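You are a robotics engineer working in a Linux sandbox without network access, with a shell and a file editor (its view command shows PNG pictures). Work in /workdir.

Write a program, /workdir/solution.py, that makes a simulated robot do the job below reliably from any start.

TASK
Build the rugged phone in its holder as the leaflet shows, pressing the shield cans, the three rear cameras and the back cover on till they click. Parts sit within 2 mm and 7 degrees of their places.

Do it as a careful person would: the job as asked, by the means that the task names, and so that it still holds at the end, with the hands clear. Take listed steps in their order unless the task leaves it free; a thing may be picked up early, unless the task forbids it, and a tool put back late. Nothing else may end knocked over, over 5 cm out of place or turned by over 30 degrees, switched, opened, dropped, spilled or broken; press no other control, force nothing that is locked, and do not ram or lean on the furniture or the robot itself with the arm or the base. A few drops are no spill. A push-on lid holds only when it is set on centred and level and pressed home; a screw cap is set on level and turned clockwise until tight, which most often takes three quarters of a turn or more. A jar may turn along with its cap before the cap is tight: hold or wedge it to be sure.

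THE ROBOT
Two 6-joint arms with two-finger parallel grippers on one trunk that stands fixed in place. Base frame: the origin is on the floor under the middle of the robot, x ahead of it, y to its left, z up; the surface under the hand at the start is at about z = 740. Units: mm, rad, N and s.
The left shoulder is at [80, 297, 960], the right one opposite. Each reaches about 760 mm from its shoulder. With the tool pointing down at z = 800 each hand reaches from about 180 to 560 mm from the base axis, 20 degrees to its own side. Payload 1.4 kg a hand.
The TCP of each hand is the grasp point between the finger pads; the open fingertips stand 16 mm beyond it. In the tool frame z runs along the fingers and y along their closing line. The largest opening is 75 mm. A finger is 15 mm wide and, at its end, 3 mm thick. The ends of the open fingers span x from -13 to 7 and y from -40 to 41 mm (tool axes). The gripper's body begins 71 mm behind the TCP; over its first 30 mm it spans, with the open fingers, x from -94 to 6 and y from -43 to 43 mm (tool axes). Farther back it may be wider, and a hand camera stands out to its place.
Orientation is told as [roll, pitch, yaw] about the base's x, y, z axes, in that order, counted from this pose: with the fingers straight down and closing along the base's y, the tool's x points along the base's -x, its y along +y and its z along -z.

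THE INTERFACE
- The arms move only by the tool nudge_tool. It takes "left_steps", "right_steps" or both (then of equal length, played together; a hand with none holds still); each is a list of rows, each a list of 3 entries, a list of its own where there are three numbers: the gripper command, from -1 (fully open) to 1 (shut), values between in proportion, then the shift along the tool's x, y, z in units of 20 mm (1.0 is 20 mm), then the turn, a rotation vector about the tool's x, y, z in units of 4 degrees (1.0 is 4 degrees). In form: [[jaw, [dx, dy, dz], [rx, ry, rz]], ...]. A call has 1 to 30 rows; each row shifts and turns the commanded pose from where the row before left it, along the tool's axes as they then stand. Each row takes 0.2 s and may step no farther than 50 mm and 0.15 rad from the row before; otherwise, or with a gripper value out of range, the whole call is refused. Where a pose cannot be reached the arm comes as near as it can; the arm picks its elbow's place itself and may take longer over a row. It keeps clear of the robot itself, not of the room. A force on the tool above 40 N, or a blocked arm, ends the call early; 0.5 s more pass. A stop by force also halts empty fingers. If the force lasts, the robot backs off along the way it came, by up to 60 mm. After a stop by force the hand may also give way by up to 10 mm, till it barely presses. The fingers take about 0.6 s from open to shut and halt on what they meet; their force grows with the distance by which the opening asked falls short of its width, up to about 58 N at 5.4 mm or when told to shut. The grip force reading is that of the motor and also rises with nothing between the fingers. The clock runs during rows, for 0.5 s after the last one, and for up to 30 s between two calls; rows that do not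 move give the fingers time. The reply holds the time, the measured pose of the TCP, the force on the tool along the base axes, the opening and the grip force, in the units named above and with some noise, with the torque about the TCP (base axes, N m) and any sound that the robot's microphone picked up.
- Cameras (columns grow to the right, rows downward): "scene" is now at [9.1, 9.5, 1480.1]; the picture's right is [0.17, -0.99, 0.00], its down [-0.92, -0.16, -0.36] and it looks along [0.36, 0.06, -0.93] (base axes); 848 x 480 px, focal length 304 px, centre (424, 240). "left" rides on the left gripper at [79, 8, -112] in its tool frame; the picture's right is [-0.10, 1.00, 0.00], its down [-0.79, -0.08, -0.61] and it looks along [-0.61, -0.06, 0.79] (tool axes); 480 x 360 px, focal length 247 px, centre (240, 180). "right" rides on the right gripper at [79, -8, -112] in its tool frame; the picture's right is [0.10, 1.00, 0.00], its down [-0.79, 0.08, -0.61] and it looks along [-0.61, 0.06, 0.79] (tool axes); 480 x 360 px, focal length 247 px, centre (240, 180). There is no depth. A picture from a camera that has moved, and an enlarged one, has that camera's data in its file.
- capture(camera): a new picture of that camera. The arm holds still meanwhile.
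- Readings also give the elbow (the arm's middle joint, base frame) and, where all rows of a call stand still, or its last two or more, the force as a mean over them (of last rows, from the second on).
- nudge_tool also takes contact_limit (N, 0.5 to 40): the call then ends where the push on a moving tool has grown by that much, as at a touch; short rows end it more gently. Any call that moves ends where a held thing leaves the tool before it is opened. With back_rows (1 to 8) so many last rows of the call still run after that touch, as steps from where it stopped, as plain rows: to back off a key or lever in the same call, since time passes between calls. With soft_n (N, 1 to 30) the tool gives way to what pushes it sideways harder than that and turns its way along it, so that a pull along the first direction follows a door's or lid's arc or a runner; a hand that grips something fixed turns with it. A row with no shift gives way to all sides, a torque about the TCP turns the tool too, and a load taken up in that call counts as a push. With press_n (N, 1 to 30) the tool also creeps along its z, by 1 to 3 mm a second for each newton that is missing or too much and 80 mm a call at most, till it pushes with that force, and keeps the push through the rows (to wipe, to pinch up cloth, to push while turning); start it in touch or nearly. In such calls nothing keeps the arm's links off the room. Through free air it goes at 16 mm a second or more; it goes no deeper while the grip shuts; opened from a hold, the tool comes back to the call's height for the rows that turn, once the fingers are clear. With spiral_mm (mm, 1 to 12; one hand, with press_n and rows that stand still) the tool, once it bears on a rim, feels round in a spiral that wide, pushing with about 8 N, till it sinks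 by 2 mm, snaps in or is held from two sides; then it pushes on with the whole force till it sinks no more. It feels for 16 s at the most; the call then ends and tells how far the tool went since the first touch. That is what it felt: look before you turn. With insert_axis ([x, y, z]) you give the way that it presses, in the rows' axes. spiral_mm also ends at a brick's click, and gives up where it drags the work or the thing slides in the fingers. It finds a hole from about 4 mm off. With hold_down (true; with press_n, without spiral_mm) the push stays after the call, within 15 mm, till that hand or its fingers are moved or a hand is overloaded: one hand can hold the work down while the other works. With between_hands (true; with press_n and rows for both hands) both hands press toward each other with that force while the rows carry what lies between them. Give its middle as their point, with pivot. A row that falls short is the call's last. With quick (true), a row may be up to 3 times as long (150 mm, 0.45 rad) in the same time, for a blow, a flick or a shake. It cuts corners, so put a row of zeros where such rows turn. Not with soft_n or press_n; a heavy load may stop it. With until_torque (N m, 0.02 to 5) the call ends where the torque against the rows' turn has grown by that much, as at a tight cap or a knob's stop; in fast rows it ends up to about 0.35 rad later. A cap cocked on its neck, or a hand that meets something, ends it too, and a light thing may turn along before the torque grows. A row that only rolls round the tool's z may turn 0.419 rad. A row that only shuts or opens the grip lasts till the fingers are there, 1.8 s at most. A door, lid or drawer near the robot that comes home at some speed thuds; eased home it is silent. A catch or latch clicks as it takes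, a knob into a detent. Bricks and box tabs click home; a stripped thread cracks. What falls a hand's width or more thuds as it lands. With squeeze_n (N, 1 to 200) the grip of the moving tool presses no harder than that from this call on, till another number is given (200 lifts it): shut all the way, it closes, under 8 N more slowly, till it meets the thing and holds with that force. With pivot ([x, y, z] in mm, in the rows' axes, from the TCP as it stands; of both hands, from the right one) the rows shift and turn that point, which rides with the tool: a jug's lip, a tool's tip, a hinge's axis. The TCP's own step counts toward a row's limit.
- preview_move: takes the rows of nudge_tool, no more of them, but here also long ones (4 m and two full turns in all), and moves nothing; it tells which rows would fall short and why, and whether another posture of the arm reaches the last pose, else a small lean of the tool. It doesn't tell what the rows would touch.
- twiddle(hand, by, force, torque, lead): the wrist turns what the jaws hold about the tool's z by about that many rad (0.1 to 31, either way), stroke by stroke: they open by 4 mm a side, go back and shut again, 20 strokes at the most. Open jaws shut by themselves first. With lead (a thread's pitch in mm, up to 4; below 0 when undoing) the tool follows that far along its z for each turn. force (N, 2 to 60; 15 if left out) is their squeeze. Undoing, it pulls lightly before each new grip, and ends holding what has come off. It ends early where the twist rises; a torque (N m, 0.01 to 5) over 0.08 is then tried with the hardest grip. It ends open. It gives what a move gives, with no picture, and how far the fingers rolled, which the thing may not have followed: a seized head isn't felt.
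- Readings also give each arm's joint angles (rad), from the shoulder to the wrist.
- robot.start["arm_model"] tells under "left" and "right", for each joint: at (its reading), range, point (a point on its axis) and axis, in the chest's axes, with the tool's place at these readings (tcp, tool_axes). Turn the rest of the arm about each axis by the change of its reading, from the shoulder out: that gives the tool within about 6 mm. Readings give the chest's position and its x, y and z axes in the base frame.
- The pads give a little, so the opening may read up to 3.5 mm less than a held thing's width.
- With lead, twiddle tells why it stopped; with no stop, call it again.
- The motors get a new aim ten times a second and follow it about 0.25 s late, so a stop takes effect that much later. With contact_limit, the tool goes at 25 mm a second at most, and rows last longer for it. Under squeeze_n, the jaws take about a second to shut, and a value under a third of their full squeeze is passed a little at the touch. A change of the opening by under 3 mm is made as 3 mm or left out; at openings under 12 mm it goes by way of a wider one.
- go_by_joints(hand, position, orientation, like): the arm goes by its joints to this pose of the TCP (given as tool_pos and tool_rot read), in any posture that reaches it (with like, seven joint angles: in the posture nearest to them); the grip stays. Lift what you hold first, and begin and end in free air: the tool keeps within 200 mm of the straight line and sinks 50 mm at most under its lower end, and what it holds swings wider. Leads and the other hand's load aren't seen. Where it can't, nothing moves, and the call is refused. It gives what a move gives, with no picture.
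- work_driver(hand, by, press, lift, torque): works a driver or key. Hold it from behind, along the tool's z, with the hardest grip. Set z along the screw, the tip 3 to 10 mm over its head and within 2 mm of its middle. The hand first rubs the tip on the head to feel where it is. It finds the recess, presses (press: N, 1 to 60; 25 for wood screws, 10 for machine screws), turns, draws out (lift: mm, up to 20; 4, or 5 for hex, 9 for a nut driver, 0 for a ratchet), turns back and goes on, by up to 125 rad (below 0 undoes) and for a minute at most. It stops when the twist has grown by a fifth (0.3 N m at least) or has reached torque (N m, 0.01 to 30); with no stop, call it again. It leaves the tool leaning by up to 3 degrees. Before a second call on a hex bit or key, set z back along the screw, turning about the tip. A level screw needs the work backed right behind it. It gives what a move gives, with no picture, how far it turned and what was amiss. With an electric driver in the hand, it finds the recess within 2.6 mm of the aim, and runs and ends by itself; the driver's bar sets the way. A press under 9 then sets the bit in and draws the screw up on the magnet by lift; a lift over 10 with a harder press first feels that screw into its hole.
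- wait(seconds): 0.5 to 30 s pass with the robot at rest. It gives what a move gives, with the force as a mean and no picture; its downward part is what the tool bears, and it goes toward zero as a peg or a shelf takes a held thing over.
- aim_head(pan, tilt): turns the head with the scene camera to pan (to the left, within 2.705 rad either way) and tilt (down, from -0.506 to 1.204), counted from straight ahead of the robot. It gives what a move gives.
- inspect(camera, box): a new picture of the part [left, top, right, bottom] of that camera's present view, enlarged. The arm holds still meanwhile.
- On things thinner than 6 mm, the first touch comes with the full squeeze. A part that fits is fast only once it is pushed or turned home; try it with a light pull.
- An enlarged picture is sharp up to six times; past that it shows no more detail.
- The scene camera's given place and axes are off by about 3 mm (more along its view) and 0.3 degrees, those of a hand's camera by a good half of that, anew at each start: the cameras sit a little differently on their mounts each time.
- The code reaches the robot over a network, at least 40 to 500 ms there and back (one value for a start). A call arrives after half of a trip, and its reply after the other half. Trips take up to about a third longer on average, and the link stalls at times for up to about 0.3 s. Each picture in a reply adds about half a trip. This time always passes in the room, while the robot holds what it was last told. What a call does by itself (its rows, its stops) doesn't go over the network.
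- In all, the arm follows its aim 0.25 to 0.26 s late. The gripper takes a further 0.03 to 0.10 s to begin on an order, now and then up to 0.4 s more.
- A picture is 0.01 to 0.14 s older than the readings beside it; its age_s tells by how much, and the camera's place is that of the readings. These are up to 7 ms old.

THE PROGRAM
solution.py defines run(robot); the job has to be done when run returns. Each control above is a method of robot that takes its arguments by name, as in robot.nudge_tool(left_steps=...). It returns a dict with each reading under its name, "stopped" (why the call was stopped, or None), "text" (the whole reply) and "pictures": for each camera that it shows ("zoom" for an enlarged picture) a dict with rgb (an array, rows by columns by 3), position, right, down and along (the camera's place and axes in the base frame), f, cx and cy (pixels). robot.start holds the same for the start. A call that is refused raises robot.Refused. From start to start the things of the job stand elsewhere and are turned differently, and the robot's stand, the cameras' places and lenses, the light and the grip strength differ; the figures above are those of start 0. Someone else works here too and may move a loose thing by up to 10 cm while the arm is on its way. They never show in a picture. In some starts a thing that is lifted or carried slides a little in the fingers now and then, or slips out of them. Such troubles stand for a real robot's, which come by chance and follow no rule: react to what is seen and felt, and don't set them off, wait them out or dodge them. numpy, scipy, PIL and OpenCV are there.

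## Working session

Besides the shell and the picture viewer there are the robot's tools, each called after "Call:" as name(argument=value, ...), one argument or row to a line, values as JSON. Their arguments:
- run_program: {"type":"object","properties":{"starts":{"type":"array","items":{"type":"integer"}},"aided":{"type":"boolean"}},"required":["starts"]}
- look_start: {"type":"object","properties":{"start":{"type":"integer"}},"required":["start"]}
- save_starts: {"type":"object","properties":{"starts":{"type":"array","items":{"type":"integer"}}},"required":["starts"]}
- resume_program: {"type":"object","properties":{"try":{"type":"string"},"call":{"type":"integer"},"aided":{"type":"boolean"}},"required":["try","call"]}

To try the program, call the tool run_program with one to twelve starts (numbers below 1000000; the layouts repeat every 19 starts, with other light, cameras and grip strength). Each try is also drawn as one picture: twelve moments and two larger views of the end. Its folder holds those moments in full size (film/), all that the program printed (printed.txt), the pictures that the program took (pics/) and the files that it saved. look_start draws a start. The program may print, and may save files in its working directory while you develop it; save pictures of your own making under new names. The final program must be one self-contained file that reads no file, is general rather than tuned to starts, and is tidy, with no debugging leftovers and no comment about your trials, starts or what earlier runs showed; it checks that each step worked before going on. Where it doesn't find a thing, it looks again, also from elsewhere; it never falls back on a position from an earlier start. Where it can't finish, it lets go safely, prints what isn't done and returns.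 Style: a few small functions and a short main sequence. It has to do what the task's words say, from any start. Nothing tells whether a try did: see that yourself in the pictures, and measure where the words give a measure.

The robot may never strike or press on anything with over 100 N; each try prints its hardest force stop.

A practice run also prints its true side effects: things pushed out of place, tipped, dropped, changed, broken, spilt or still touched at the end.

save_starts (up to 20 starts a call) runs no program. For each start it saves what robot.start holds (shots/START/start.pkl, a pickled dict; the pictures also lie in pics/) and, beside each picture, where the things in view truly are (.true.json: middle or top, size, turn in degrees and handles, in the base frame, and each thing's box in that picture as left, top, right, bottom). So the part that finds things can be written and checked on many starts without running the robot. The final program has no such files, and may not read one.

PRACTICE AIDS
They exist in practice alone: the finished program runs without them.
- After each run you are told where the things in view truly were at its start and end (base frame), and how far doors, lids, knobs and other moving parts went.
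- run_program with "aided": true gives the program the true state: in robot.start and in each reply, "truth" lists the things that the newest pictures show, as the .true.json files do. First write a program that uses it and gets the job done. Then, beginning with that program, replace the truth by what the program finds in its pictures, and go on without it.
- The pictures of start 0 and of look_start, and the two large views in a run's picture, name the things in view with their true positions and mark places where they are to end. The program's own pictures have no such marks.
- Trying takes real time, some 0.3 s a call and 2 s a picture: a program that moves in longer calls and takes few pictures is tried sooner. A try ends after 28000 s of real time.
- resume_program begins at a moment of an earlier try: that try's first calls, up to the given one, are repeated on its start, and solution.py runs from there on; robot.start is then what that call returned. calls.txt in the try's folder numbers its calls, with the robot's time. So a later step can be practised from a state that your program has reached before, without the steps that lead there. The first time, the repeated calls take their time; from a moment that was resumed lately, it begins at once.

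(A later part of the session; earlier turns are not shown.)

```bash
cd /workdir && cat src/e_arm.py src/f_plan.py
```

```text
# ---------------------------------------------------------------- arms
# A hand's pose has its origin between the ends of the fingers, y along the closing line, z up the fingers and
# x away from its camera.

UPRIGHT = np.diag([-1.0, 1.0, -1.0])
TIPS = pose((2, 0, 16), UPRIGHT)
JOINTS = [0, 1, 3, 4, 5, 6]
STIFFNESS = np.array([80, 80, 80, 10, 10, 10]) * 1000.0
FRICTION = np.array([0.0045, 0.013, 0.009, 0.007, 0.0085, 0.005])
SLACK, BENT, CARRY, NEAR = 0.0025, 0.42, 48, 340
# A finger's sections: height, the far edge's x and the thickness.
FINGER = np.array([[0, 8, 3.2], [20, 26, 7.5], [60, 67, 24], [75, 80, 27]])
# The front edge of the plate that the arms stand on, in the base frame.
PLATE = np.array([163, 0, 856])
# Balls round the hand's bulk, the camera first: their middles in the hand's frame, and their radii.
BULK, RADII = np.array([(-77, 0, 128, 1), *((x, 50 * s, 71, 1) for x in (1, 92) for s in SIDES)]), np.array([24, 10, 10, 10, 10])
FINGERTIPS = np.array([[-4, -39.35, 0.85], [-4, 39.35, 0.85]])


class Failed(Exception):
    """A step didn't work."""


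class Stopped(Failed):
    """The robot ended a move early."""


class Lost(Failed):
    """A part isn't where it was."""


def hand_pose(p, yaw, tilt):
    return pose(p, turn('yz', -tilt, yaw))


class Chain:
    """The joints and links of one arm, in the base frame."""

    def __init__(self, start, side):
        model, chest = start['arm_model'][side], np.array(start['chest position'])
        self.at, self.range = np.array(model['at'])[JOINTS], np.array(model['range'])[JOINTS].T + [[0.02], [-0.02]]
        self.range[0, 2] = BENT
        self.points, self.axes = np.array(model['point'])[JOINTS] + chest, unit(np.array(model['axis'])[JOINTS])
        self.home = pose(model['tcp'] + chest, Rotation.from_matrix(np.transpose(model['tool_axes'])).as_matrix()) @ TIPS

    def forward(self, q):
        """The hand's poses and Jacobians for rows of joint angles."""
        q = np.atleast_2d(q)
        spins = Rotation.from_rotvec(((q - self.at)[..., None] * self.axes).reshape(-1, 3)).as_matrix().reshape(-1, 6, 3, 3)
        T, axes, points = np.tile(np.eye(4), (len(q), 1, 1)), np.zeros((len(q), 6, 3)), np.zeros((len(q), 6, 3))
        for j in range(6):
            axes[:, j], points[:, j] = T[:, :3, :3] @ self.axes[j], T[:, :3, :3] @ self.points[j] + T[:, :3, 3]
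            T[:, :3, :3] = T[:, :3, :3] @ spins[:, j]
            T[:, :3, 3] = points[:, j] - T[:, :3, :3] @ self.points[j]
        T = T @ self.home
        return T, np.concatenate([np.cross(axes, T[:, None, :3, 3] - points), axes], 2).mT

    def inverse(self, T, q=None, rounds=20, offsets=0):
        """Joint angles for the hand's poses, and by how many mm each falls short."""
        T, scale = np.reshape(T, (-1, 4, 4)), np.array([1, 1, 1, 200, 200, 200])
        if q is None:
            bearing = np.arctan2(*(T[:, :2, 3] - self.points[0, :2]).T[::-1])
            roll = (np.arctan2(-T[:, 0, 1], T[:, 1, 1]) - bearing + np.pi) % (2 * np.pi) - np.pi
            mirror = np.sign(self.axes[0, 2])
            q = np.c_[mirror * bearing, np.tile([0.8, 1.3, 1.0, 1.57], (len(T), 1)), -mirror * roll]
        q = np.atleast_2d(q)
        for _ in range(rounds):
            now, J = self.forward(q + offsets)
            gap = scale * np.c_[T[:, :3, 3] - now[:, :3, 3], Rotation.from_matrix(T[:, :3, :3] @ now[:, :3, :3].mT).as_rotvec()]
            J, step = J * scale[:, None], 0 * q
            for _ in range(2):
                J = J * ~((q <= self.range[0]) & (step < 0) | (q >= self.range[1]) & (step > 0))[:, None]
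                step = np.linalg.solve(J.mT @ J + 4 * np.eye(6), J.mT @ gap[..., None])[..., 0]
            q = np.clip(q + step / np.maximum(1, np.abs(step).max(1, keepdims=True) / 0.3), *self.range)
        return q, np.linalg.norm(gap, axis=1)


class Arm(Chain):
    """One arm: its readings, what has been learnt about their errors, and moves that allow for its friction."""

    def __init__(self, robot, side):
        super().__init__(robot.start, side)
        self.robot, self.side, self.jaw = robot, side, 75.0
        self.parked, self.snapped, self.setbacks = False, False, Counter()
        # The readings' errors: six joint offsets, the sag of three joints under load, and the mat's place and turn.
        self.errors, self.cov = np.zeros(13), np.diag(np.r_[[0.04] * 6, [0.015] * 3, 8, 8, 6, 0.6] ** 2)
        # How far each joint trails its command: whichever way it moves, and on top of that against its motion.
        self.drag, self.drag_cov = np.c_[np.zeros(6), FRICTION], np.tile(np.diag([0.005, 0.002]) ** 2, (6, 1, 1))
        self.q = np.array(robot.start[side + '_joint angles'])[JOINTS]
        self.turret = self.q[0]
        self.note(robot.start)
        self.aim, self.command = self.reading, self.q
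        self.mount = inv(self.reading) @ camera_pose(robot.start['pictures'][side])
        self.reset()

    def note(self, reply):
        """Takes in the readings of a reply."""
        self.reply, self.width, self.force = reply, reply[self.side + '_width'], np.array(reply[self.side + '_force'])
        axes = Rotation.from_euler('xyz', reply[self.side + '_tool_rot']).as_matrix() @ UPRIGHT
        self.snapped |= 'snap' in reply['text'] or 'click' in reply['text']
        self.reading = pose(reply[self.side + '_tool_pos'], axes) @ TIPS
        q = self.inverse(self.reading, np.array(reply[self.side + '_joint angles'])[JOINTS], 2)[0][0]
        moved, self.q = np.abs(q - self.q).sum(), q
        self.turret = np.clip(self.turret, q[0] - SLACK, q[0] + SLACK)
        self.cov[:6, :6] += np.eye(6) * 0.002 ** 2 * min(moved, 1)
        self.drag_cov[:, 0, 0] += np.array([0.001, 0.003, 0.003, 0.003, 0.002, 0.001]) ** 2 * moved ** 2 + 0.0003 ** 2

    def offsets(self, q, errors):
        return errors[:6] + np.r_[0, errors[6:9], 0, 0] * self.forward(q)[1][:, 2] / 300

    def pose(self, change=0):
        """Where the hand truly is, in the mat frame."""
        errors = self.errors + change
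        return inv(flat(*errors[9:])) @ self.forward(np.r_[self.turret, self.q[1:]] + self.offsets(self.q, errors))[0][0]

    def angles(self, targets):
        """What the joints read with the hand at poses in the mat frame, and by how many mm each falls short."""
        targets = flat(*self.errors[9:]) @ targets
        q = self.inverse(targets, rounds=12)[0]
        offsets = self.offsets(q - self.errors[:6], self.errors)
        return self.inverse(targets, q - offsets, 6, offsets)

    def reach(self, target):
        q, short = self.angles(target)
        if short[0] > 1:
            raise Failed('a pose is out of reach')
        return q[0]

    def learn(self, seen, cov):
        """Corrects the errors by the camera's pose as a picture shows it."""
        ahead = self.mount @ pose((0, 0, FOCUS))
        back = inv(self.pose() @ ahead)
        H = np.transpose([step_of(back @ self.pose(d * 1e-5) @ ahead) / 1e-5 for d in np.eye(13)])
        gain = self.cov @ H.T @ np.linalg.inv(H @ self.cov @ H.T + cov)
        self.errors = self.errors + gain @ step_of(back @ seen @ pose((0, 0, FOCUS)))
        self.cov = self.cov - gain @ H @ self.cov
        self.cov = (self.cov + self.cov.T) / 2

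    def row(self, start, end, share=1.0):
        """The robot's row for a share of the way from one aim to another."""
        step = share * step_of(TIPS @ inv(start) @ end @ inv(TIPS))
        return [float(np.clip(1 - self.jaw / 37.5, -1, 1)), list(step[:3] / 20), list(np.degrees(step[3:]) / 4)]

    def send(self, commands, **options):
        """Moves through the commanded joint angles, one row each, or more where the steps are long."""
        rows = []
        for aim in self.forward(np.clip(commands, *self.range))[0]:
            step = step_of(TIPS @ inv(self.aim) @ aim @ inv(TIPS))
            for k in range(int(max(np.linalg.norm(step[:3]) / 45, np.linalg.norm(step[3:]) / 0.14)) + 1, 0, -1):
                rows.append(self.row(self.aim, aim, 1 / k))
                self.aim = self.aim @ inv(TIPS) @ step_pose(np.r_[np.multiply(rows[-1][1], 20), np.radians(rows[-1][2]) * 4]) @ TIPS
        self.command = commands[-1]
        for first in range(0, len(rows), 30):
            self.note(self.robot.nudge_tool(**{self.side + '_steps': rows[first:first + 30]}, **options))
            why = self.reply['stopped'] or ('out of reach' in self.reply['text'] and 'the arm fell short')
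            if why:
                say('STOP', why, self.force, self.width, self.reply['text'].splitlines()[-1][:200])
                self.aim, self.command = self.reading, self.q + self.drag[:, 0]
                self.reset()
                raise Stopped(why)

    def reset(self):
        """Sets the robot's own aim to the command anew: the two drift apart over many moves."""
        command = np.clip(self.command, *self.range)
        aim = self.forward(command)[0][0]
        tool = aim @ inv(TIPS)
        with suppress(self.robot.Refused):
            self.note(self.robot.go_by_joints(hand=self.side, position=list(tool[:3, 3]), like=list(np.insert(command, 2, 0)),
                                              orientation=list(Rotation.from_matrix(tool[:3, :3] @ UPRIGHT).as_euler('xyz'))))
            self.aim = aim

    def trailed(self, command, way):
        """Learns from how far the joints have stayed behind a command after a free move the given ways."""
        H = np.c_[np.ones(6), way]
        PH = np.einsum('jab,jb->ja', self.drag_cov, H)
        gain = PH / ((PH * H).sum(1) + 0.003 ** 2)[:, None]
        self.drag += gain * np.clip(command - self.q - (self.drag * H).sum(1), -0.012, 0.012)[:, None]
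        self.drag_cov -= gain[:, :, None] * PH[:, None]

    def rise(self, q, slant=0):
        """Joint steps that raise the fingertips by 1 mm, at a slant toward y, with every joint in motion so that none sticks."""
        J = self.forward(q)[1][0]
        return np.linalg.solve(np.vstack([J[:3], np.eye(6)[[0, 2, 5]]]), [0, slant, 1, 0.0008, -0.0016, 0.0006])

    def column(self, q, heights, way=-1, slant=0):
        """Commands that go down (-1) or up (1) through the given heights above the joint angles."""
        up = self.rise(q, slant)
        return q + self.drag[:, 0] + way * self.drag[:, 1] * np.sign(up) + np.outer(heights, up)

    def leaning(self, q, ways):
        """Commands that stay at the joint angles, and take up so much of the friction against going down (-1) or up (1)."""
        return self.column(q, np.zeros(len(ways)), np.c_[ways])

    def over(self, target, height, slant=0):
        """The pose that the hand passes at a height on its way down to a target."""
        q = self.reach(target)
        low, high = self.forward([q, q + height * self.rise(q, slant)])[0]
        return pose(target[:3, 3] + (0, slant * height, height), (target @ inv(low) @ high)[:3, :3])

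    def bearing(self, q, forces):
        """Commands that press straight down from the joint angles with the given forces."""
        return self.column(q, [0]) - np.outer(forces, self.forward(q)[1][0, 2] / STIFFNESS)

    def miss(self, target):
        """How far the fingertips are from a pose: ahead, along the closing line and above it."""
        return (self.pose() - target)[:3, 3] @ turn('z', np.degrees(np.arctan2(-target[0, 1], target[1, 1])))

    def come_down(self, target, height=20, before=None):
        """Comes straight down to a pose in free air from above it."""
        q = self.reach(target) - np.r_[SLACK, np.zeros(5)]
        if before is None:
            before = self.column(self.q, np.array([0.15, 0.4, 0.8]) * max(target[2, 3] + height - self.pose()[2, 3], 0), 1)
        commands = [*before, *self.column(q, height * np.array([1, 1, 0.6, 0.3, 0.12, 0.04, 0]))]
        self.send([*commands, commands[-1], q + self.drag[:, 0]])
        self.trailed(commands[-1], -np.sign(self.rise(q)))
        self.turret = self.q[0] + SLACK

    def settle(self, target, tolerance, tries=4):
        """Comes down to a pose anew, so many times at most, till it is met. Tells whether no move was needed."""
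        for count in range(tries):
            say('    settle', count, self.miss(target))
            if (np.abs(self.miss(target)) < tolerance).all():
                return not count
            self.come_down(target)
        return False

    def bear(self, target, force, slant=0):
        """Sinks onto a pose from a little above it, bears on it with a force and eases off, as no click is heard between calls."""
        q = self.reach(target) - np.r_[SLACK, np.zeros(5)]
        self.send([*self.column(q, self.miss(target)[2] * np.array([0.85, 0.6, 0.35, 0.15, 0.05, 0]), slant=slant),
                   *self.bearing(q, force * np.array([0.1, 0.25, 0.5, 0.75, 1, 1, 1, 1, 0.6, 0.2])), *self.leaning(q, [-0.8, -0.45])])
        self.turret = self.q[0] + SLACK

    def push(self, force):
        """Presses straight down from where the fingers bear, up to a force, and eases off again."""
        with suppress(Stopped):
            self.send([*self.bearing(self.q, force * np.r_[0:9, 8, 8, 6, 4, 2, 1, 0] / 8), *self.leaning(self.q, [-0.5, 0])])
        say('  press', self.side, force, self.snapped, self.force)

    def lift(self, height):
        """Goes straight up."""
        self.send([*self.leaning(self.q, [0.5]), *self.column(self.q, [0, 2, 5, min(9, height), height, height], 1)])

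    def meets_body(self, commands):
        """Asks the robot whether its own body is in the way of the commands."""
        aims = [self.aim, *self.forward(np.clip(commands, *self.range))[0]]
        return min(aim[0, 3] for aim in aims) < NEAR and 'body' in self.robot.preview_move(
            **{self.side + '_steps': [self.row(start, end) for start, end in zip(aims, aims[1:])]})['text']

    def route(self, target, level=CARRY):
        """Commands that lead round the robot's body to a level above a pose, and that level's height. None if there is no such way."""
        q, height = self.reach(target), max(20, level - target[2, 3])
        ends = np.array([self.command, self.column(q, [height])[0]])
        places = self.forward(ends)[0][:, :3, 3]
        count = int(max(np.linalg.norm(places[1] - places[0]) / 22, np.abs(ends[1] - ends[0]).max() / 0.09)) + 2
        share = (1 - np.cos(np.pi * np.arange(1, count) / count))[:, None] / 2
        path = ends[0] + share * (ends[1] - ends[0])
        poses = self.forward(path)[0]
        for bulge in (0, 40, 90):
            poses[:, :3, 3] = places[0] + share * (places[1] - places[0]) + np.sqrt(np.sin(np.pi * share)) * (bulge, 0, 0)
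            path = self.inverse(poses, path, 6)[0]
            if not self.meets_body([*path[::count // 24 + 1], *self.column(q, [height, 0])]):
                return path, height
            if bulge == 90: say('    body', self.side, bulge, target[:3, 3], round(yaw_of(target)), round(lean_of(target)))
        return None

    def can_go(self, target):
        """Whether there is a way to a pose, with some room to spare toward the robot."""
        with suppress(Failed):
            return (flat(*self.errors[9:]) @ target)[0, 3] > NEAR or self.route(pose((-4, 0, -4)) @ target) is not None
        return False

    def go(self, target, level=CARRY):
        """Goes up to a level, over to a pose and down to it."""
        self.parked = False
        if self.pose()[2, 3] < level - 3:
            self.lift(level - self.pose()[2, 3])
        self.reset()
        route = self.route(target, level)
        if route is None:
            raise Failed("the robot's body is in the way")
        self.come_down(target, route[1], route[0])

    def park(self):
        if not self.parked:
            self.go(inv(flat(*self.errors[9:])) @ hand_pose((250, 400 if self.side == 'left' else -400, 950), 0, 0))
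        self.parked = True

    def grip(self, jaw, **options):
        self.jaw = jaw
        self.send([self.command] * 2, **options)

    def view(self, box=None):
        """A new picture of the hand's camera, or of a part of its view, with the fingers and the robot's plate masked."""
        if box is None:
            picture = self.robot.capture(camera=self.side)['pictures'][self.side]
        else:
            picture = self.robot.inspect(camera=self.side, box=[float(b) for b in box])['pictures']['zoom']
        view = View(picture, self.mount, box is not None)
        for s in SIDES:
            corners = np.array([[(x, s * (self.width / 2 + y), z) for x in (-5.3, far) for y in (-0.2, thick + 1)] for z, far, thick in FINGER])
            for k in range(len(FINGER) - 1):
                outline = cv2.convexHull(np.rint(view.pixels(corners[k:k + 2].reshape(-1, 3))).astype(np.int32))
                cv2.fillConvexPoly(view.free, outline, 0)
        view.free[max(0, int(view.pixels(np.array([-5, 40, 74]))[1])):] = 0
        view.T = self.pose() @ self.mount
        eye = flat(*self.errors[9:]) @ view.T
        if eye[2, 3] > PLATE[2]:
            normal = np.cross(PLATE + (8, 0, 0) - eye[:3, 3], (0, 1, 0)) @ eye[:3, :3]
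            v, u = np.indices(view.free.shape)
            view.free[normal[0] * (u - view.centre[0]) + normal[1] * (v - view.centre[1]) + normal[2] * view.f < 0] = 0
        view.free = cv2.erode(view.free, np.ones((7, 7), np.uint8))
        return view

    def find_eye(self):
        """The camera's place on the hand, by where it shows the open fingertips against the mat. None if they aren't clear."""
        rays = []
        for point in FINGERTIPS:
            middle = View(self.robot.start['pictures'][self.side], self.mount).pixels(point)
            view = self.view(np.r_[middle - (40, 30), middle + (40, 30)])
            view.T, tip = self.mount, fingertip(view)
            if tip is None:
                return None
            rays.append(view.rays(tip[None])[0])
        across = np.eye(3) - np.einsum('ka,kb->kab', rays, rays)
        eye = np.linalg.lstsq(np.vstack(across), np.einsum('kab,kb->ka', across, FINGERTIPS).ravel())[0]
        miss = np.abs(np.einsum('kab,kb->ka', across, FINGERTIPS - eye)).max()
        say('tips', self.side, round(miss, 3), eye - self.mount[:3, 3])
        return eye if miss < 0.4 and np.linalg.norm(eye - self.mount[:3, 3]) < 9 else None

    def look(self, things, others=(), close=None):
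        """Looks, finds the hand's true pose by the things of known place, and gives the views.

        close: a point in the mat frame and the size in mm of what is to be seen enlarged round it.
        """
        views = [self.view()]
        guess, best = views[0].T, (0, None, None)
        for reach, roll in ((0, 0), (40, 0), (60, 4), (60, -4), (60, 8), (60, -8)):
            views[0].T = guess @ inv(self.mount) @ flat(0, 0, 0, roll) @ self.mount
            best = max(best, (*place_camera(views, things, others, reach), views[0].T), key=lambda b: b[0])
            if best[0] > 0.6:
                break
        share, cov, views[0].T = best
        self.share = [share]
        if share < 0.4:
            say('NO BEARINGS', share)
            raise Failed('the hand camera finds no bearings')
        if close is not None:
            point, size = close
            half = np.clip(size / 2 * views[0].f / np.linalg.norm(point - guess[:3, 3]), 40, 200) * np.array([1, 0.75])
            middle = np.clip(views[0].pixels(point), half, (480, 360) - half)
            views.append(self.view(np.r_[middle - half, middle + half]))
            views[1].T = views[0].T
            # The phone has some play in its holder, so the holder doesn't count for a close look at something small.
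            things, holder = ([thing for thing in things if (thing[0] is HOLDER and size < 200) == wanted] for wanted in (False, True))
            share, cov = place_camera(views, things, [*others, *holder], 0, rounds=(8, 5, 3))
            self.share += [share]
        self.learn(views[0].T, 4 * cov + np.diag([0.03] * 3 + [0.0008] * 3) ** 2)
        for view in views:
            view.T = self.pose() @ self.mount
        return views


# ---------------------------------------------------------------- planning

TILTS = np.arange(-30, 41, 5)
# How much wider than a part the fingers may open, and what a tight opening costs where it is taken and where it is let go.
GAPS, TIGHT = (22, 12, 8, 5, 3.5), (15, 6)
SPOTS = np.array([(x, y, 0.0) for x in range(-200, 81, 20) for y in range(-320, 321, 20)])


def above(T, height):
    return pose((0, 0, height)) @ T


def kit_place(name):
    x, y, _, _, yaw = KIT[name]
    return flat(x, y, FOAM, yaw)


def extent(name):
    """A part's size along x and y, and its height."""
    solids = np.asarray(SHAPES[name])
    return np.r_[2 * (np.abs(solids[:, :2]) + solids[:, 2:4]).max(0), solids[:, 5].max()]


def patch(size, step):
    """Points all over a rectangle round the origin."""
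    return np.array([(x, y, 0) for x in np.linspace(-size[0] / 2, size[0] / 2, int(size[0] / step) + 2)
                     for y in np.linspace(-size[1] / 2, size[1] / 2, int(size[1] / step) + 2)])


def heights(things, points):
    """The top of whatever stands under each point."""
    top = np.full(len(points), -8.0)
    for solids, T in things:
        local = carry(inv(T), points)
        solids = np.asarray(solids)
        solids = solids[((solids[:, :2] + solids[:, 2:4] > local[:, :2].min(0)) & (solids[:, :2] - solids[:, 2:4] < local[:, :2].max(0))).all(1)]
        beyond = np.maximum(np.abs(local[:, None, :2] - solids[:, :2]) - solids[:, 2:4] + solids[:, 6:7], 0)
        inside = np.linalg.norm(beyond, axis=2) <= solids[:, 6]
        top = np.maximum(top, np.where(inside, points[:, 2:] + solids[:, 5] - local[:, 2:], -8).max(1, initial=-8))
    return top


def bare(things, points, overhang=0):
    """Whether only the mat lies under the points, or the table up to so many mm beside the mat."""
    return (np.abs(points - MAT_MIDDLE)[:, :2] < np.add(MAT_SHAPE[0][2:4], overhang)).all() and heights(things, points).max() < 0.5


def overlap(things, hand, width, gap, margin=0):
    """How much higher the hand has to be for its fingers to clear the things by a margin while they open from a width by a gap."""
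    points = []
    for z in (0, 1.5, 3, 5, 8, 12):
        far, thick = (np.interp(z, FINGER[:, 0], FINGER[:, k]) for k in (1, 2))
        points += [(x, s * (width / 2 + y), z) for x in np.linspace(-5.5 - margin, far + 0.5 + margin, 9) for s in SIDES
                   for y in np.linspace(0.4, thick + gap / 2 + 0.3 + margin, 7)]
    points = carry(hand, points)
    return (heights(things, points) - points[:, 2]).max()


def strain(arm, hands):
    """What it costs an arm to work at each of the poses: infinite where it can't."""
    q, short = arm.angles(np.array(hands))
    room = np.minimum(q - arm.range[0], arm.range[1] - q)
    # How far the hand stays from the robot's plate, and its camera ahead of that.
    beyond = (arm.forward(q)[0] @ BULK.T)[:, [0, 2]] - PLATE[[0, 2], None]
    clear, ahead = (np.linalg.norm(np.maximum(beyond, 0), axis=1) - RADII).min(1), beyond[:, 0, 0]
    cost = (np.maximum(0.35 - room, 0) * (1, 1, 5, 10, 10, 5)).sum(1) + np.interp(clear, (-10, 7, 30), (10, 2.3, 0)) + 0.05 * np.maximum(55 - ahead, 0)
    # The straighter the elbow, the more the hand wanders.
    cost += np.interp(q[:, 2], (0.5, 0.7, 0.9, 1.2), (8, 4, 1.2, 0))
    return np.where((short < 0.5) & (room.min(1) > 0.1) & (clear > -10) & (ahead > 7), cost, np.inf)


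class Grip:
    """A way to hold a part: the arm, the hand's pose and its level axes in the part's frame, the part's width there, and the cost."""

    def __init__(self, arm, name, yaw, tilt, shift):
        self.arm, self.name, self.yaw, self.tilt = arm, name, yaw, tilt
        self.width, low = (np.broadcast_to(pair, 2)[int(yaw % 180 == 0)] for pair in PARTS[name][2:])
        # The fingertips' lowest corner, and how far from the part's middle it goes for the pads to bear evenly.
        corner, ahead = (-5, -np.interp(tilt, (0, 10, 20, 35), (6.5, 5, 3.5, 2))) if tilt >= 0 else (8, max(7 + 0.28 * tilt, 1))
        self.axes = flat(0, 0, low, yaw) @ pose((-shift, 0, 0))
        self.hand = self.axes @ hand_pose((ahead * (0.7 if name in ROUND else 1), 0, 0), 0, tilt) @ pose((-corner, 0, 0))
        self.cost = ((tilt - 7) / 14) ** 2 + (shift / 20) ** 2 + 2.5 * arm.setbacks[name, yaw]
        self.widest = SNUG.get(name, 75 - self.width)
        self.gaps, self.held = np.minimum(GAPS[:2], self.widest), None

    def holds(self):
        """Whether the fingers stand as far apart as they do on the part."""
        return -3 - self.width / 40 < self.arm.width - self.width < 1.2

    def make_room(self, ends, things):
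        """Chooses how far to open at the source (0) and the goal (1), and holds higher where the fingers need it."""
        raised = 0
        for end, T in ends.items():
            # At the goal the fingers may come to rest on firm things; else they have to clear everything.
            near = [(solids, above(at, -1.1 if end and any(solids is firm for firm in FIRM) else 0.3))
                    for solids, at in (*things, (SHAPES[self.name], T))]
            options = [(max(overlap(near, T @ self.hand, self.width, gap - 2 * end * (gap < 6), max(gap - 5, 0) / 5), 0), gap)
                       for gap in np.minimum(GAPS[end:], self.widest)]
            lift, self.gaps[end] = min(options, key=lambda option: 6 * option[0] + TIGHT[end] / option[1])
            raised = max(raised, lift)
        self.hand = above(self.hand, raised)
        self.cost += 6 * raised + (TIGHT / self.gaps).sum() - 1 if raised < 1.2 else np.inf


def best_grip(arm, name, yaw, ends, things):
    """The best grip of an arm on a part from one side, for its source (0), its goal (1) or both."""
    shifts = (0, -18, 18) if PARTS[name][2][yaw % 180 > 0] > 50 else (0,)
    grips = [Grip(arm, name, yaw, tilt, shift) for tilt in TILTS for shift in shifts]
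    for grip, cost in zip(grips, sum(strain(arm, [T @ grip.hand for grip in grips]) for T in ends.values())):
        grip.cost += cost
    best, least = None, np.inf
    for grip in sorted(grips, key=lambda grip: grip.cost):
        if grip.cost < least:
            grip.make_room(ends, things)
        if grip.cost < least and (0 not in ends or arm.can_go(ends[0] @ grip.hand)):
            best, least = grip, grip.cost
    return best


def good_grips(arms, name, ends, things):
    """The best grips on a part from its different sides, the best of all first."""
    # The cover goes on held by the ends of its handle: held across, it hides the holder's ends from the camera.
    step = 30 if name in ROUND else 180 if name == 'back cover' and 1 in ends else 90
    grips = (best_grip(arm, name, yaw, ends, things) for arm in arms for yaw in range(0, 360, step))
    return sorted(filter(None, grips), key=lambda grip: grip.cost)[:6]


def free_places(name, near, goal, things):
    """Where a part may be set down on its way from a point to its goal. A thin one can be taken well only from its foam block."""
    if name in THIN:
        return [kit_place(name) @ flat(0, 0, 0, yaw) for yaw in (0, 180)]
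    size = extent(name)[:2] + 24
    spots = sorted(SPOTS[::2], key=lambda spot: np.linalg.norm(spot - near) + np.linalg.norm(spot - goal[:3, 3]))
    spots = [spot for spot in spots if bare(things, spot + patch([size.min()] * 2, 7))][:24]
    return [T for spot in spots for yaw in range(0, 360, 15) for T in [flat(*spot, yaw)] if bare(things, carry(T, patch(size, 7)), size.max() / 4)]


def stopover(arms, name, grips, near, goal, things):
    """The cost, the one of the grips, and the free place near a point that are best for taking a part on to its goal."""
    places, legs = free_places(name, near, goal, things), [grips, good_grips(arms, name, {1: goal}, things)]
    if not (places and all(legs)):
        return np.inf, None, None
    first, second = (np.array([grip.cost + strain(grip.arm, [T @ grip.hand for T in places]) for grip in leg]) for leg in legs)
    costs = first + second.min(0) + [1.5 * (heights(things, carry(T, patch(extent(name)[:2] + 44, 7))).max() > 0.5) for T in places]
    grip, place = np.unravel_index(costs.argmin(), costs.shape)
    return costs.min(), grips[grip], places[place]


def plan(arms, name, source, goal, things, detour):
    """The grip for a part and where to put it: at its goal, or at a stopover if that saves more than a detour costs."""
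    best = [(grip.cost, grip, goal) for grip in good_grips(arms, name, {0: source, 1: goal}, things)]
    if not best or best[0][0] > detour + 1:
        cost, grip, place = stopover(arms, name, good_grips(arms, name, {0: source}, things), source[:3, 3], goal, things)
        best.append((cost + detour, grip, place))
    cost, grip, place = min(best, key=lambda option: option[0])
    if cost == np.inf:
        raise Failed('no grip suits the ' + name)
    return grip, place


def best_hand(arms, point, spot, tilts=TILTS):
    """The arm and the hand's pose that best bring a spot of the hand's frame to a point."""
    turns = np.array([(yaw, tilt) for yaw in range(-180, 180, 15) for tilt in tilts])
    hands = [hand_pose(point, yaw, tilt) @ pose(np.negative(spot)) for yaw, tilt in turns]
    costs = np.array([strain(arm, hands) + (((turns - (0, 8)) / (150, 9)) ** 2).sum(1) for arm in arms])
    for arm, hand in zip(*np.unravel_index(np.argsort(costs, axis=None)[:40], costs.shape)):
        if costs[arm, hand] < np.inf and arms[arm].can_go(hands[hand]):
            return arms[arm], hands[hand]
    raise Failed('a place is out of reach')
```

```bash
cd /workdir && cat src/g_job.py
```

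```text
# ---------------------------------------------------------------- finding

# How far a part may be from where it is expected, along and about its axes.
RESTING, SIZED, LEFT, LOOSE = (3, 3, 0.05, 0.3, 0.3, 8), (3, 3, 1.5, 0.3, 0.3, 8), (1, 1, 0.2, 2, 2, 3), (6, 6, 6, 12, 12, 8)
CLEAR = 0.4
STATIONS = [np.array([x, y, 0]) for x in (-150, 0) for y in (-260, -90, 90, 260)]


class Bench:
    """The arms, what lies where in the mat frame, and the grip on the part that is in a hand."""

    def __init__(self, robot):
        self.robot, self.arms = robot, [Arm(robot, side) for side in ('left', 'right')]
        self.grip, self.just_found, self.detours = None, None, Counter()
        self.where = {name: kit_place(name) for name in KIT}

    def things(self, *skip):
        return [(solids, np.eye(4)) for solids in (BOARD, HOLDER, FRAME)] + [(SHAPES[name], T) for name, T in self.where.items() if name not in skip]

    def goal(self, name):
        place, base = PARTS[name][:2]
        return (self.where[base] if base else np.eye(4)) @ pose(place)

    def in_place(self, name):
        off = inv(self.goal(name)) @ self.where[name]
        return np.hypot(*off[:2, 3]) < PLAY.get(name, 1.8) and -2.5 < off[2, 3] < 1.9 + (name in CLICKS) and lean_of(off) < 6 and abs(yaw_of(off)) < 6

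    def take(self, arm):
        """Gets the other arm out of the way of one that is to work over the mat."""
        for other in self.arms:
            if other is not arm:
                other.park()


def find_mat(bench):
    """Finds the mat with the scene camera, before or after the arms make way, or else with a hand's, and tells the arms where it is."""
    whole, found = BOARD + HOLDER + FRAME, []
    for camera, lean, needed in (('scene', 0.1, 0.55), ('scene', 0.1, 0.35), ('left', 4, 0.35), ('right', 4, 0.35)):
        picture = bench.robot.capture(camera=camera)['pictures'][camera]
        view = View(picture, camera_pose(picture))
        guess = search(whole, view, [], (480, 0, 748), 420, 0.3, 3)[1]
        found += [locate(whole, guess @ flat(0, 0, 0, yaw), [view], [], (10, 10, 1, lean, lean, 2), 10) for yaw in (0, 180)]
        mat, share = max(found, key=lambda match: match[1])
        say('mat', camera, mat[:3, 3], round(yaw_of(mat), 2), np.array([match[1] for match in found]))
        for arm in bench.arms:
            arm.park()
        if share > needed:
            for arm in bench.arms:
                arm.errors[9:] = *mat[:3, 3], yaw_of(mat)
            return
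    raise Failed('the mat is not in sight')


def lookout(arm):
    """A pose high over the mat on an arm's own side."""
    return best_hand([arm], (-60, 130 if arm.side == 'left' else -130, 90), (0, 0, 0))[1]


def take_bearings(bench, arm):
    bench.take(arm)
    arm.go(lookout(arm))
    arm.look(bench.things())
    say('first look', arm.side, np.array(arm.share), arm.errors)


def calibrate(bench, arm):
    """Corrects the mount of an arm's camera by how it shows the fingertips over bare mat, at spot after spot till two agree."""
    bench.take(arm)
    start, eyes = lookout(arm), []
    hand = pose((0, 0, 36), start[:3, :3])
    eye, tips = carry(hand, arm.mount[:3, 3]), carry(hand, FINGERTIPS)
    behind = np.vstack([eye + (tip - eye) * eye[2] / (eye[2] - tip[2]) + patch((34, 30), 8) for tip in tips])
    hands = [pose(spot) @ hand for spot in SPOTS if bare(bench.things(), spot + behind)]
    costs = strain(arm, hands) + [np.linalg.norm((hand - start)[:3, 3]) / 100 for hand in hands]
    for k in np.argsort(costs)[:24:3]:
        with suppress(Failed):
            arm.go(hands[k])
            arm.look(bench.things())
            eye = arm.find_eye()
            eyes += [eye] * (eye is not None)
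        if any(np.linalg.norm(other - eyes[-1]) < 0.6 for other in eyes[:-1]):
            break
    if not eyes:
        raise Failed('the fingertips are not clear in the pictures')
    arm.mount = pose(np.median(eyes, 0), arm.mount[:3, :3])
    arm.cov[:6, :6] += np.eye(6) * 0.01 ** 2
    arm.look(bench.things())


def look_at(bench, arm, name, T):
    """A wide and an enlarged view of a part that is expected at a pose."""
    size = extent(name)
    return arm.look(bench.things(name), [(SHAPES[name], T)], (carry(T, (0, 0, size[2] / 2)), max(70, 1.4 * size.max())))


def go_over(bench, point, spot):
    """Takes an open hand to where a point lies at a spot of the hand's frame, and gives its arm."""
    arm, hand = best_hand(bench.arms, point, spot)
    bench.take(arm)
    arm.jaw = 75
    arm.go(hand)
    return arm


def survey(bench, name, point):
    """Looks down round a point from high up, and gives the pose of the best match for a part."""
    view = go_over(bench, point, (35, 0, -210)).look(bench.things(), close=(point, 380))[1]
    score, T = search(SHAPES[name], view, bench.things(), point, 160, 1.3, 6)
    say('  search', name, point, round(score, 3), T[:3, 3], round(yaw_of(T)))
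    if score < 0.16:
        raise Lost('nothing here looks like the ' + name)
    ray = T[:3, 3] - view.T[:3, 3]
    return pose(ray / ray[2] * max(heights(bench.things(), T[None, :3, 3])[0], 0)) @ T


def resting(name, T, things):
    """The pose in which a part would lie on the things, level or leaning, over the place of a given pose."""
    points = patch(extent(name)[:2] - 2, 4)
    ground = heights(things, carry(flat(*T[:2, 3], 0, yaw_of(T)), points))
    a, b, z = linprog((0, 0, 1), -(points + (0, 0, 1)), -ground, bounds=[(-0.6, 0.6), (-0.6, 0.6), (None, None)]).x
    return flat(*T[:2, 3], z, yaw_of(T)) @ pose(rotation=turn('xy', *np.degrees(np.arctan((b, -a)))))


def buried(name, T, things):
    """Whether a part at a pose would be sunk in the things: all of its underside, or a good share of its top."""
    points = patch(extent(name)[:2] - 2, 4)
    top = heights([(SHAPES[name], np.eye(4))], points)
    under, over = carry(T, points), carry(T, np.c_[points[:, :2], top][top > 0])
    return np.mean(heights(things, under) > under[:, 2] + 2.5) > 0.8 or np.mean(heights(things, over) > over[:, 2] + 1.5) > 0.2


def identify(name, guess, last, goal, views, others):
    """The pose of a loose part near a guess, by wide and enlarged views in turn: of those that look alike, the one nearest to its last."""
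    solids, close = SHAPES[name], views[1::2]
    starts = [guess @ pose(rotation=turn('xy', *lean)) for lean in ((0, 0), (20, 0), (-20, 0), (0, 9), (0, -9))]
    starts += [resting(name, guess @ flat(0, 0, 0, yaw), others) for yaw in (0, -20, 20)]
    found = [locate(solids, T, close, others, LEFT) for T in (guess, goal) if np.linalg.norm((T - guess)[:2, 3]) < 20]
    found += [locate(solids, T @ flat(0, 0, 0, yaw), close, others, LOOSE, 15) for T in starts for yaw in (0, 180)]
    T = max(found, key=lambda match: match[1] + evidence(solids, match[0], close, others) - buried(name, match[0], others))[0]
    found = [locate(solids, T @ flat(0, 0, 0, yaw), views, others, LOOSE) for yaw in range(0, 360, 90)]
    T, share = max(found, key=lambda match: match[1] - abs(yaw_of(inv(last) @ match[0])) / 3000)
    say('   examined', name, np.array([t[1] for t in found]), T[:3, 3], round(yaw_of(T), 1), 'lean', round(lean_of(T), 1), 'evidence', round(evidence(solids, T, close, others), 2), 'buried' * int(buried(name, T, others)))
    needed = 0.5 if np.linalg.norm((T - last)[:2, 3]) < 5 else 0.7
    if evidence(solids, T, close, others) < max(0, needed - share) or share < 0.32 or buried(name, T, others):
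        raise Lost('this is not the ' + name)
    ground = heights(others, carry(T, patch(extent(name)[:2] - 2, 4))).max()
    if lean_of(T) < 3 + 40 / extent(name).max() and abs(T[2, 3] - ground) < 1.5:
        T, share = locate(solids, flat(*T[:2, 3], ground, yaw_of(T)), views, others, RESTING)
        say('   level', round(share, 2), T[:3, 3], round(yaw_of(T), 1))
    return T


def find(bench, name, last, likely=False):
    """Searches for a part till it has been seen closely from two sides: at its last place if that is likely, round it, then all over the mat."""
    bench.where.pop(name, None)
    near = last[:3, 3] * (1, 1, 0)
    for point in [None] * likely + sorted([near, *STATIONS], key=lambda point: np.linalg.norm(point - near)):
        try:
            guess = last if point is None else survey(bench, name, point)
            views = join(look_at(bench, go_over(bench, guess[:3, 3], (-10, 40 * s, -55)), name, guess) for s in SIDES)
            bench.where[name] = identify(name, guess, last, bench.goal(name), views, bench.things())
            bench.just_found = name
            return
        except Failed as why:
            say('  not found:', why)
    raise Failed('the %s is not to be found' % name)


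def see(bench, arm, name, spread):
    """Looks at a part where it was last known to be. Gives the evidence that it is there, and notes just where if that is clear."""
    solids, T, others = SHAPES[name], bench.where[name], bench.things(name)
    views = look_at(bench, arm, name, T)
    near, far = (locate(solids, T, views, others, spread, reach) for reach in (0, 5))
    found, share = far if far[1] > max(near[1] + 0.12, 0.45) else near
    say('    see', np.array(arm.share), round(near[1], 2), brief(inv(T) @ near[0]), *(('|', round(far[1], 2), brief(inv(T) @ far[0])) if far[1] > near[1] + 0.05 else ()), *(('ev', round(evidence(solids, found, views[1:], others), 2)) if share < 0.45 else ()))
    there = 1 if share > 0.45 else evidence(solids, found, views[1:], others)
    bench.where[name] = found if there > CLEAR else T
    return there


# ---------------------------------------------------------------- handling

def pick(bench, grip):
    """Takes a part into the hand."""
    arm, name = grip.arm, grip.name
    bench.take(arm)
    arm.jaw = opening = min(grip.width + grip.gaps[0], 75)
    arm.go(above(bench.where[name] @ grip.hand, 14))
    sure, bench.just_found = bench.just_found == name, None
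    for attempt in range(8):
        # Once it has been seen, the fingers may hide it.
        if see(bench, arm, name, SIZED if name in FLAT else RESTING) < (-0.2 if attempt or sure else CLEAR):
            raise Lost('the %s is not where it was' % name)
        target, leeway = bench.where[name] @ grip.hand, 1 + attempt / 7
        if arm.settle(target, np.array([1.2, 2, 0.45]) * leeway, 3):
            # The joints may creep while the fingers shut.
            arm.grip(0, squeeze_n=30)
            if abs(arm.miss(target)[2]) < leeway:
                break
            say('  crept', arm.miss(target))
            arm.grip(opening)
    else:
        raise Failed('the fingers do not get round the ' + name)
    bench.grip = grip
    # The fingers have centred the part between them, and squared it unless it is round.
    off = step_of(inv(grip.axes) @ grip.hand @ inv(arm.pose()) @ bench.where[name] @ grip.axes)
    grip.held = inv(grip.hand) @ grip.axes @ step_pose(off * (1, 0, 1, 1, 1, name in ROUND)) @ inv(grip.axes)
    say('  gripped', round(arm.width, 2), 'of', grip.width, 'in hand', off[:3], np.degrees(off[3:]))
    if not grip.holds():
        raise Lost('the fingers missed the ' + name)


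def see_held(bench, grip):
    """Checks that the part is still in the hand, and gives its pose by a fresh look."""
    arm = grip.arm
    if not grip.holds():
        raise Lost('the %s has slipped out' % grip.name)
    look_at(bench, arm, grip.name, arm.pose() @ grip.held)
    return arm.pose() @ grip.held


def put(bench, grip, goal):
    """Carries the held part to a goal and lowers it there, anew till it has gone all the way down."""
    arm, name, target, refusals = grip.arm, grip.name, goal @ inv(grip.held), 0
    rim = max(heights(bench.things(name), carry(goal, patch(extent(name)[:2] + 4, 1.5))).max() - goal[2, 3], 0)
    seated = max(overlap(bench.things(name), target, grip.width, 0) + 1, 2.3 if name in CLICKS else 1.7)
    level, slant, hover = CARRY + max(grip.axes[2, 3] - 3, 0), SLANTS.get(name, 0), rim + max(3.5, rim / 2)
    arm.go(above(target, hover + 4.5), level)
    see_held(bench, grip)
    for attempt in range(12):
        arm.settle(arm.over(target, hover, slant), (0.8, 0.8, 1.5) if rim > 5 else (1.2, 1.2, 1.5))
        arm.bear(above(target, 0.5), 4, slant)
        off = inv(goal) @ see_held(bench, grip)
        aside = np.abs(off[:2, 3]).max()
        say('  down', attempt, 'rim', round(rim, 1), round(seated, 1), np.array(arm.share), brief(off), 'F', arm.force, 'snapped' * arm.snapped, 'width', arm.width)
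        if arm.snapped or goal[2, 3] <= FOAM or -2.5 < off[2, 3] < seated and aside < 1 + attempt / 8:
            return
        refusals += aside < 1
        if refusals == 3:
            break
    raise Failed('the %s does not seat' % name)


def release(bench):
    """Lets go of the held part and lifts the hand off it."""
    grip, bench.grip = bench.grip, None
    arm = grip.arm
    bench.where[grip.name] = arm.pose() @ grip.held
    a = arm.pose()
    arm.grip(min(max(grip.width, arm.width) + grip.gaps[1], 75))
    say('  released', (a @ grip.held - bench.where[grip.name])[:3, 3], (arm.pose() - a)[:3, 3], round(arm.width - arm.jaw, 1))
    arm.lift(14)


def lay_aside(bench):
    """After a mishap: lets go of what a hand still holds, on a free place if it can, and else right under the hand."""
    grip = bench.grip
    arm, name, things = grip.arm, grip.name, bench.things(grip.name)
    T, last = arm.pose() @ grip.held, bench.where[name]
    with suppress(Failed):
        if arm.width > 2.5 and (abs(T[2, 3] - last[2, 3]) > 3 or np.linalg.norm((T - last)[:2, 3]) > 8):
            cost, _, place = stopover(bench.arms, name, [grip], T[:3, 3], bench.goal(name), things)
            say('  laying aside', name, cost, place is not None and place[:3, 3])
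            if cost < np.inf:
                put(bench, grip, place)
    T = arm.pose() @ grip.held
    fall = min(heights(things, carry(T, patch(extent(name)[:2] - 4, 2))).max() - T[2, 3], 0)
    with suppress(Failed):
        if arm.width > 2.5:
            arm.bear(above(arm.pose(), fall), 2)
    with suppress(Failed):
        release(bench)
    bench.where[name] = above(T, fall)


def move(bench, name, aside=False):
    """Takes a part to its goal, or one leg toward it. After a mishap it finds the part again instead."""
    grip = None
    try:
        detour = -1000 if aside else 3 + 3 * bench.detours[name]
        grip, place = plan(bench.arms, name, bench.where[name], bench.goal(name), bench.things(name), detour)
        say(name, grip.arm.side, grip.yaw, grip.tilt, 'cost', round(grip.cost, 2), grip.gaps, '' if place[2, 3] > FOAM else ('via', place[:3, 3], yaw_of(place)), 'clock', grip.arm.reply['clock'])
        pick(bench, grip)
        put(bench, grip, place)
        release(bench)
        # Let go, a part sinks to its seat; one that has yet to click stays a little above it.
        T, fitted = bench.where[name], place[2, 3] > FOAM
        bench.detours[name] += not fitted
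        bench.where[name] = flat(*T[:2, 3], place[2, 3] + 1.2 * (fitted and name in CLICKS and not grip.arm.snapped), yaw_of(T))
        if see(bench, grip.arm, name, LEFT) < CLEAR or fitted and not bench.in_place(name):
            say('  left', brief(inv(place) @ bench.where[name]))
            raise Lost('the %s lies amiss' % name)
        say('  left', brief(inv(place) @ bench.where[name]))
    except Failed as why:
        say('FAILED', name, why, [(arm.side, arm.width) for arm in bench.arms], bench.grip is not None)
        if grip and not isinstance(why, Lost):
            grip.arm.setbacks[name, grip.yaw] += 1
        if bench.grip:
            lay_aside(bench)
        find(bench, name, bench.where[name], likely=True)


def press(bench, name):
    """Presses on a part with the shut fingers, harder each time, till it clicks. Tells whether it is home."""
    arm, hand = best_hand(bench.arms, carry(bench.where[name], (0, 0, extent(name)[2])), (-5, 0, 0), TILTS[TILTS > 0])
    bench.take(arm)
    arm.jaw = 0
    arm.go(above(hand, 10))
    forces, rests = [15, 22, 29, 36, 46], []
    for _ in range(10):
        look_at(bench, arm, name, bench.where[name])
        arm.settle(arm.over(hand, 4), (1.5, 1.5, 1.5), 3)
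        arm.bear(hand, 3)
        miss = arm.miss(hand) + (0, 0, (bench.where[name] - bench.goal(name))[2, 3])
        say('  on', miss, 'snapped' * arm.snapped)
        if np.hypot(*miss[:2]) < 2 and not arm.snapped:
            rests.append(miss[2])
            arm.push(forces.pop(0))
        arm.lift(10)
        if arm.snapped or not forces:
            break
    # A part that lies as deep as its seat and takes the hardest push has clicked unheard.
    return arm.snapped or not forces and np.mean(rests) < 0.7


# ---------------------------------------------------------------- the job

def uncover(bench, name):
    """Lays aside on the mat whatever leans on a part."""
    for other in 3 * list(bench.where):
        T = bench.where[other]
        if other != name and lean_of(T) > 3 and (heights([(SHAPES[name], bench.where[name])], carry(T, patch(extent(other)[:2] + 4, 3))) > 0).any():
            say('clearing', other)
            move(bench, other, aside=True)


def fit_part(bench, name):
    """Puts one part in its place in the phone, and clicks it in if it is of that kind."""
    uncover(bench, name)
    for arm in bench.arms:
        arm.snapped = False
    for _ in range(10):
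        move(bench, name)
        if name not in CLICKS and bench.in_place(name):
            return
        with suppress(Failed):
            if name in CLICKS and (any(arm.snapped for arm in bench.arms) or bench.in_place(name) and press(bench, name)):
                bench.where[name] = bench.goal(name)
                return
        say('AGAIN', name, brief(inv(bench.goal(name)) @ bench.where[name]))
    raise Failed('the %s does not go in' % name)


def run(robot):
    bench, todo = Bench(robot), list(PARTS)
    try:
        find_mat(bench)
        bracket = bench.where.pop('camera bracket')
        for arm in bench.arms:
            take_bearings(bench, arm)
        find(bench, 'back cover', pose(2 * MAT_MIDDLE))
        find(bench, 'camera bracket', bracket)
        for arm in bench.arms[::-1]:
            calibrate(bench, arm)
        while todo:
            fit_part(bench, todo[0])
            say('DONE', todo[0], round(time.time() - T0))
            todo.pop(0)
    except (Failed, robot.Refused) as why:
        print('Stopped because %s. Not fitted: %s.' % (why, ', '.join(todo)))
        say('GAVE UP', why)
        if bench.grip:
            lay_aside(bench)
    for arm in bench.arms:
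        with suppress(Failed):
            arm.park()
```

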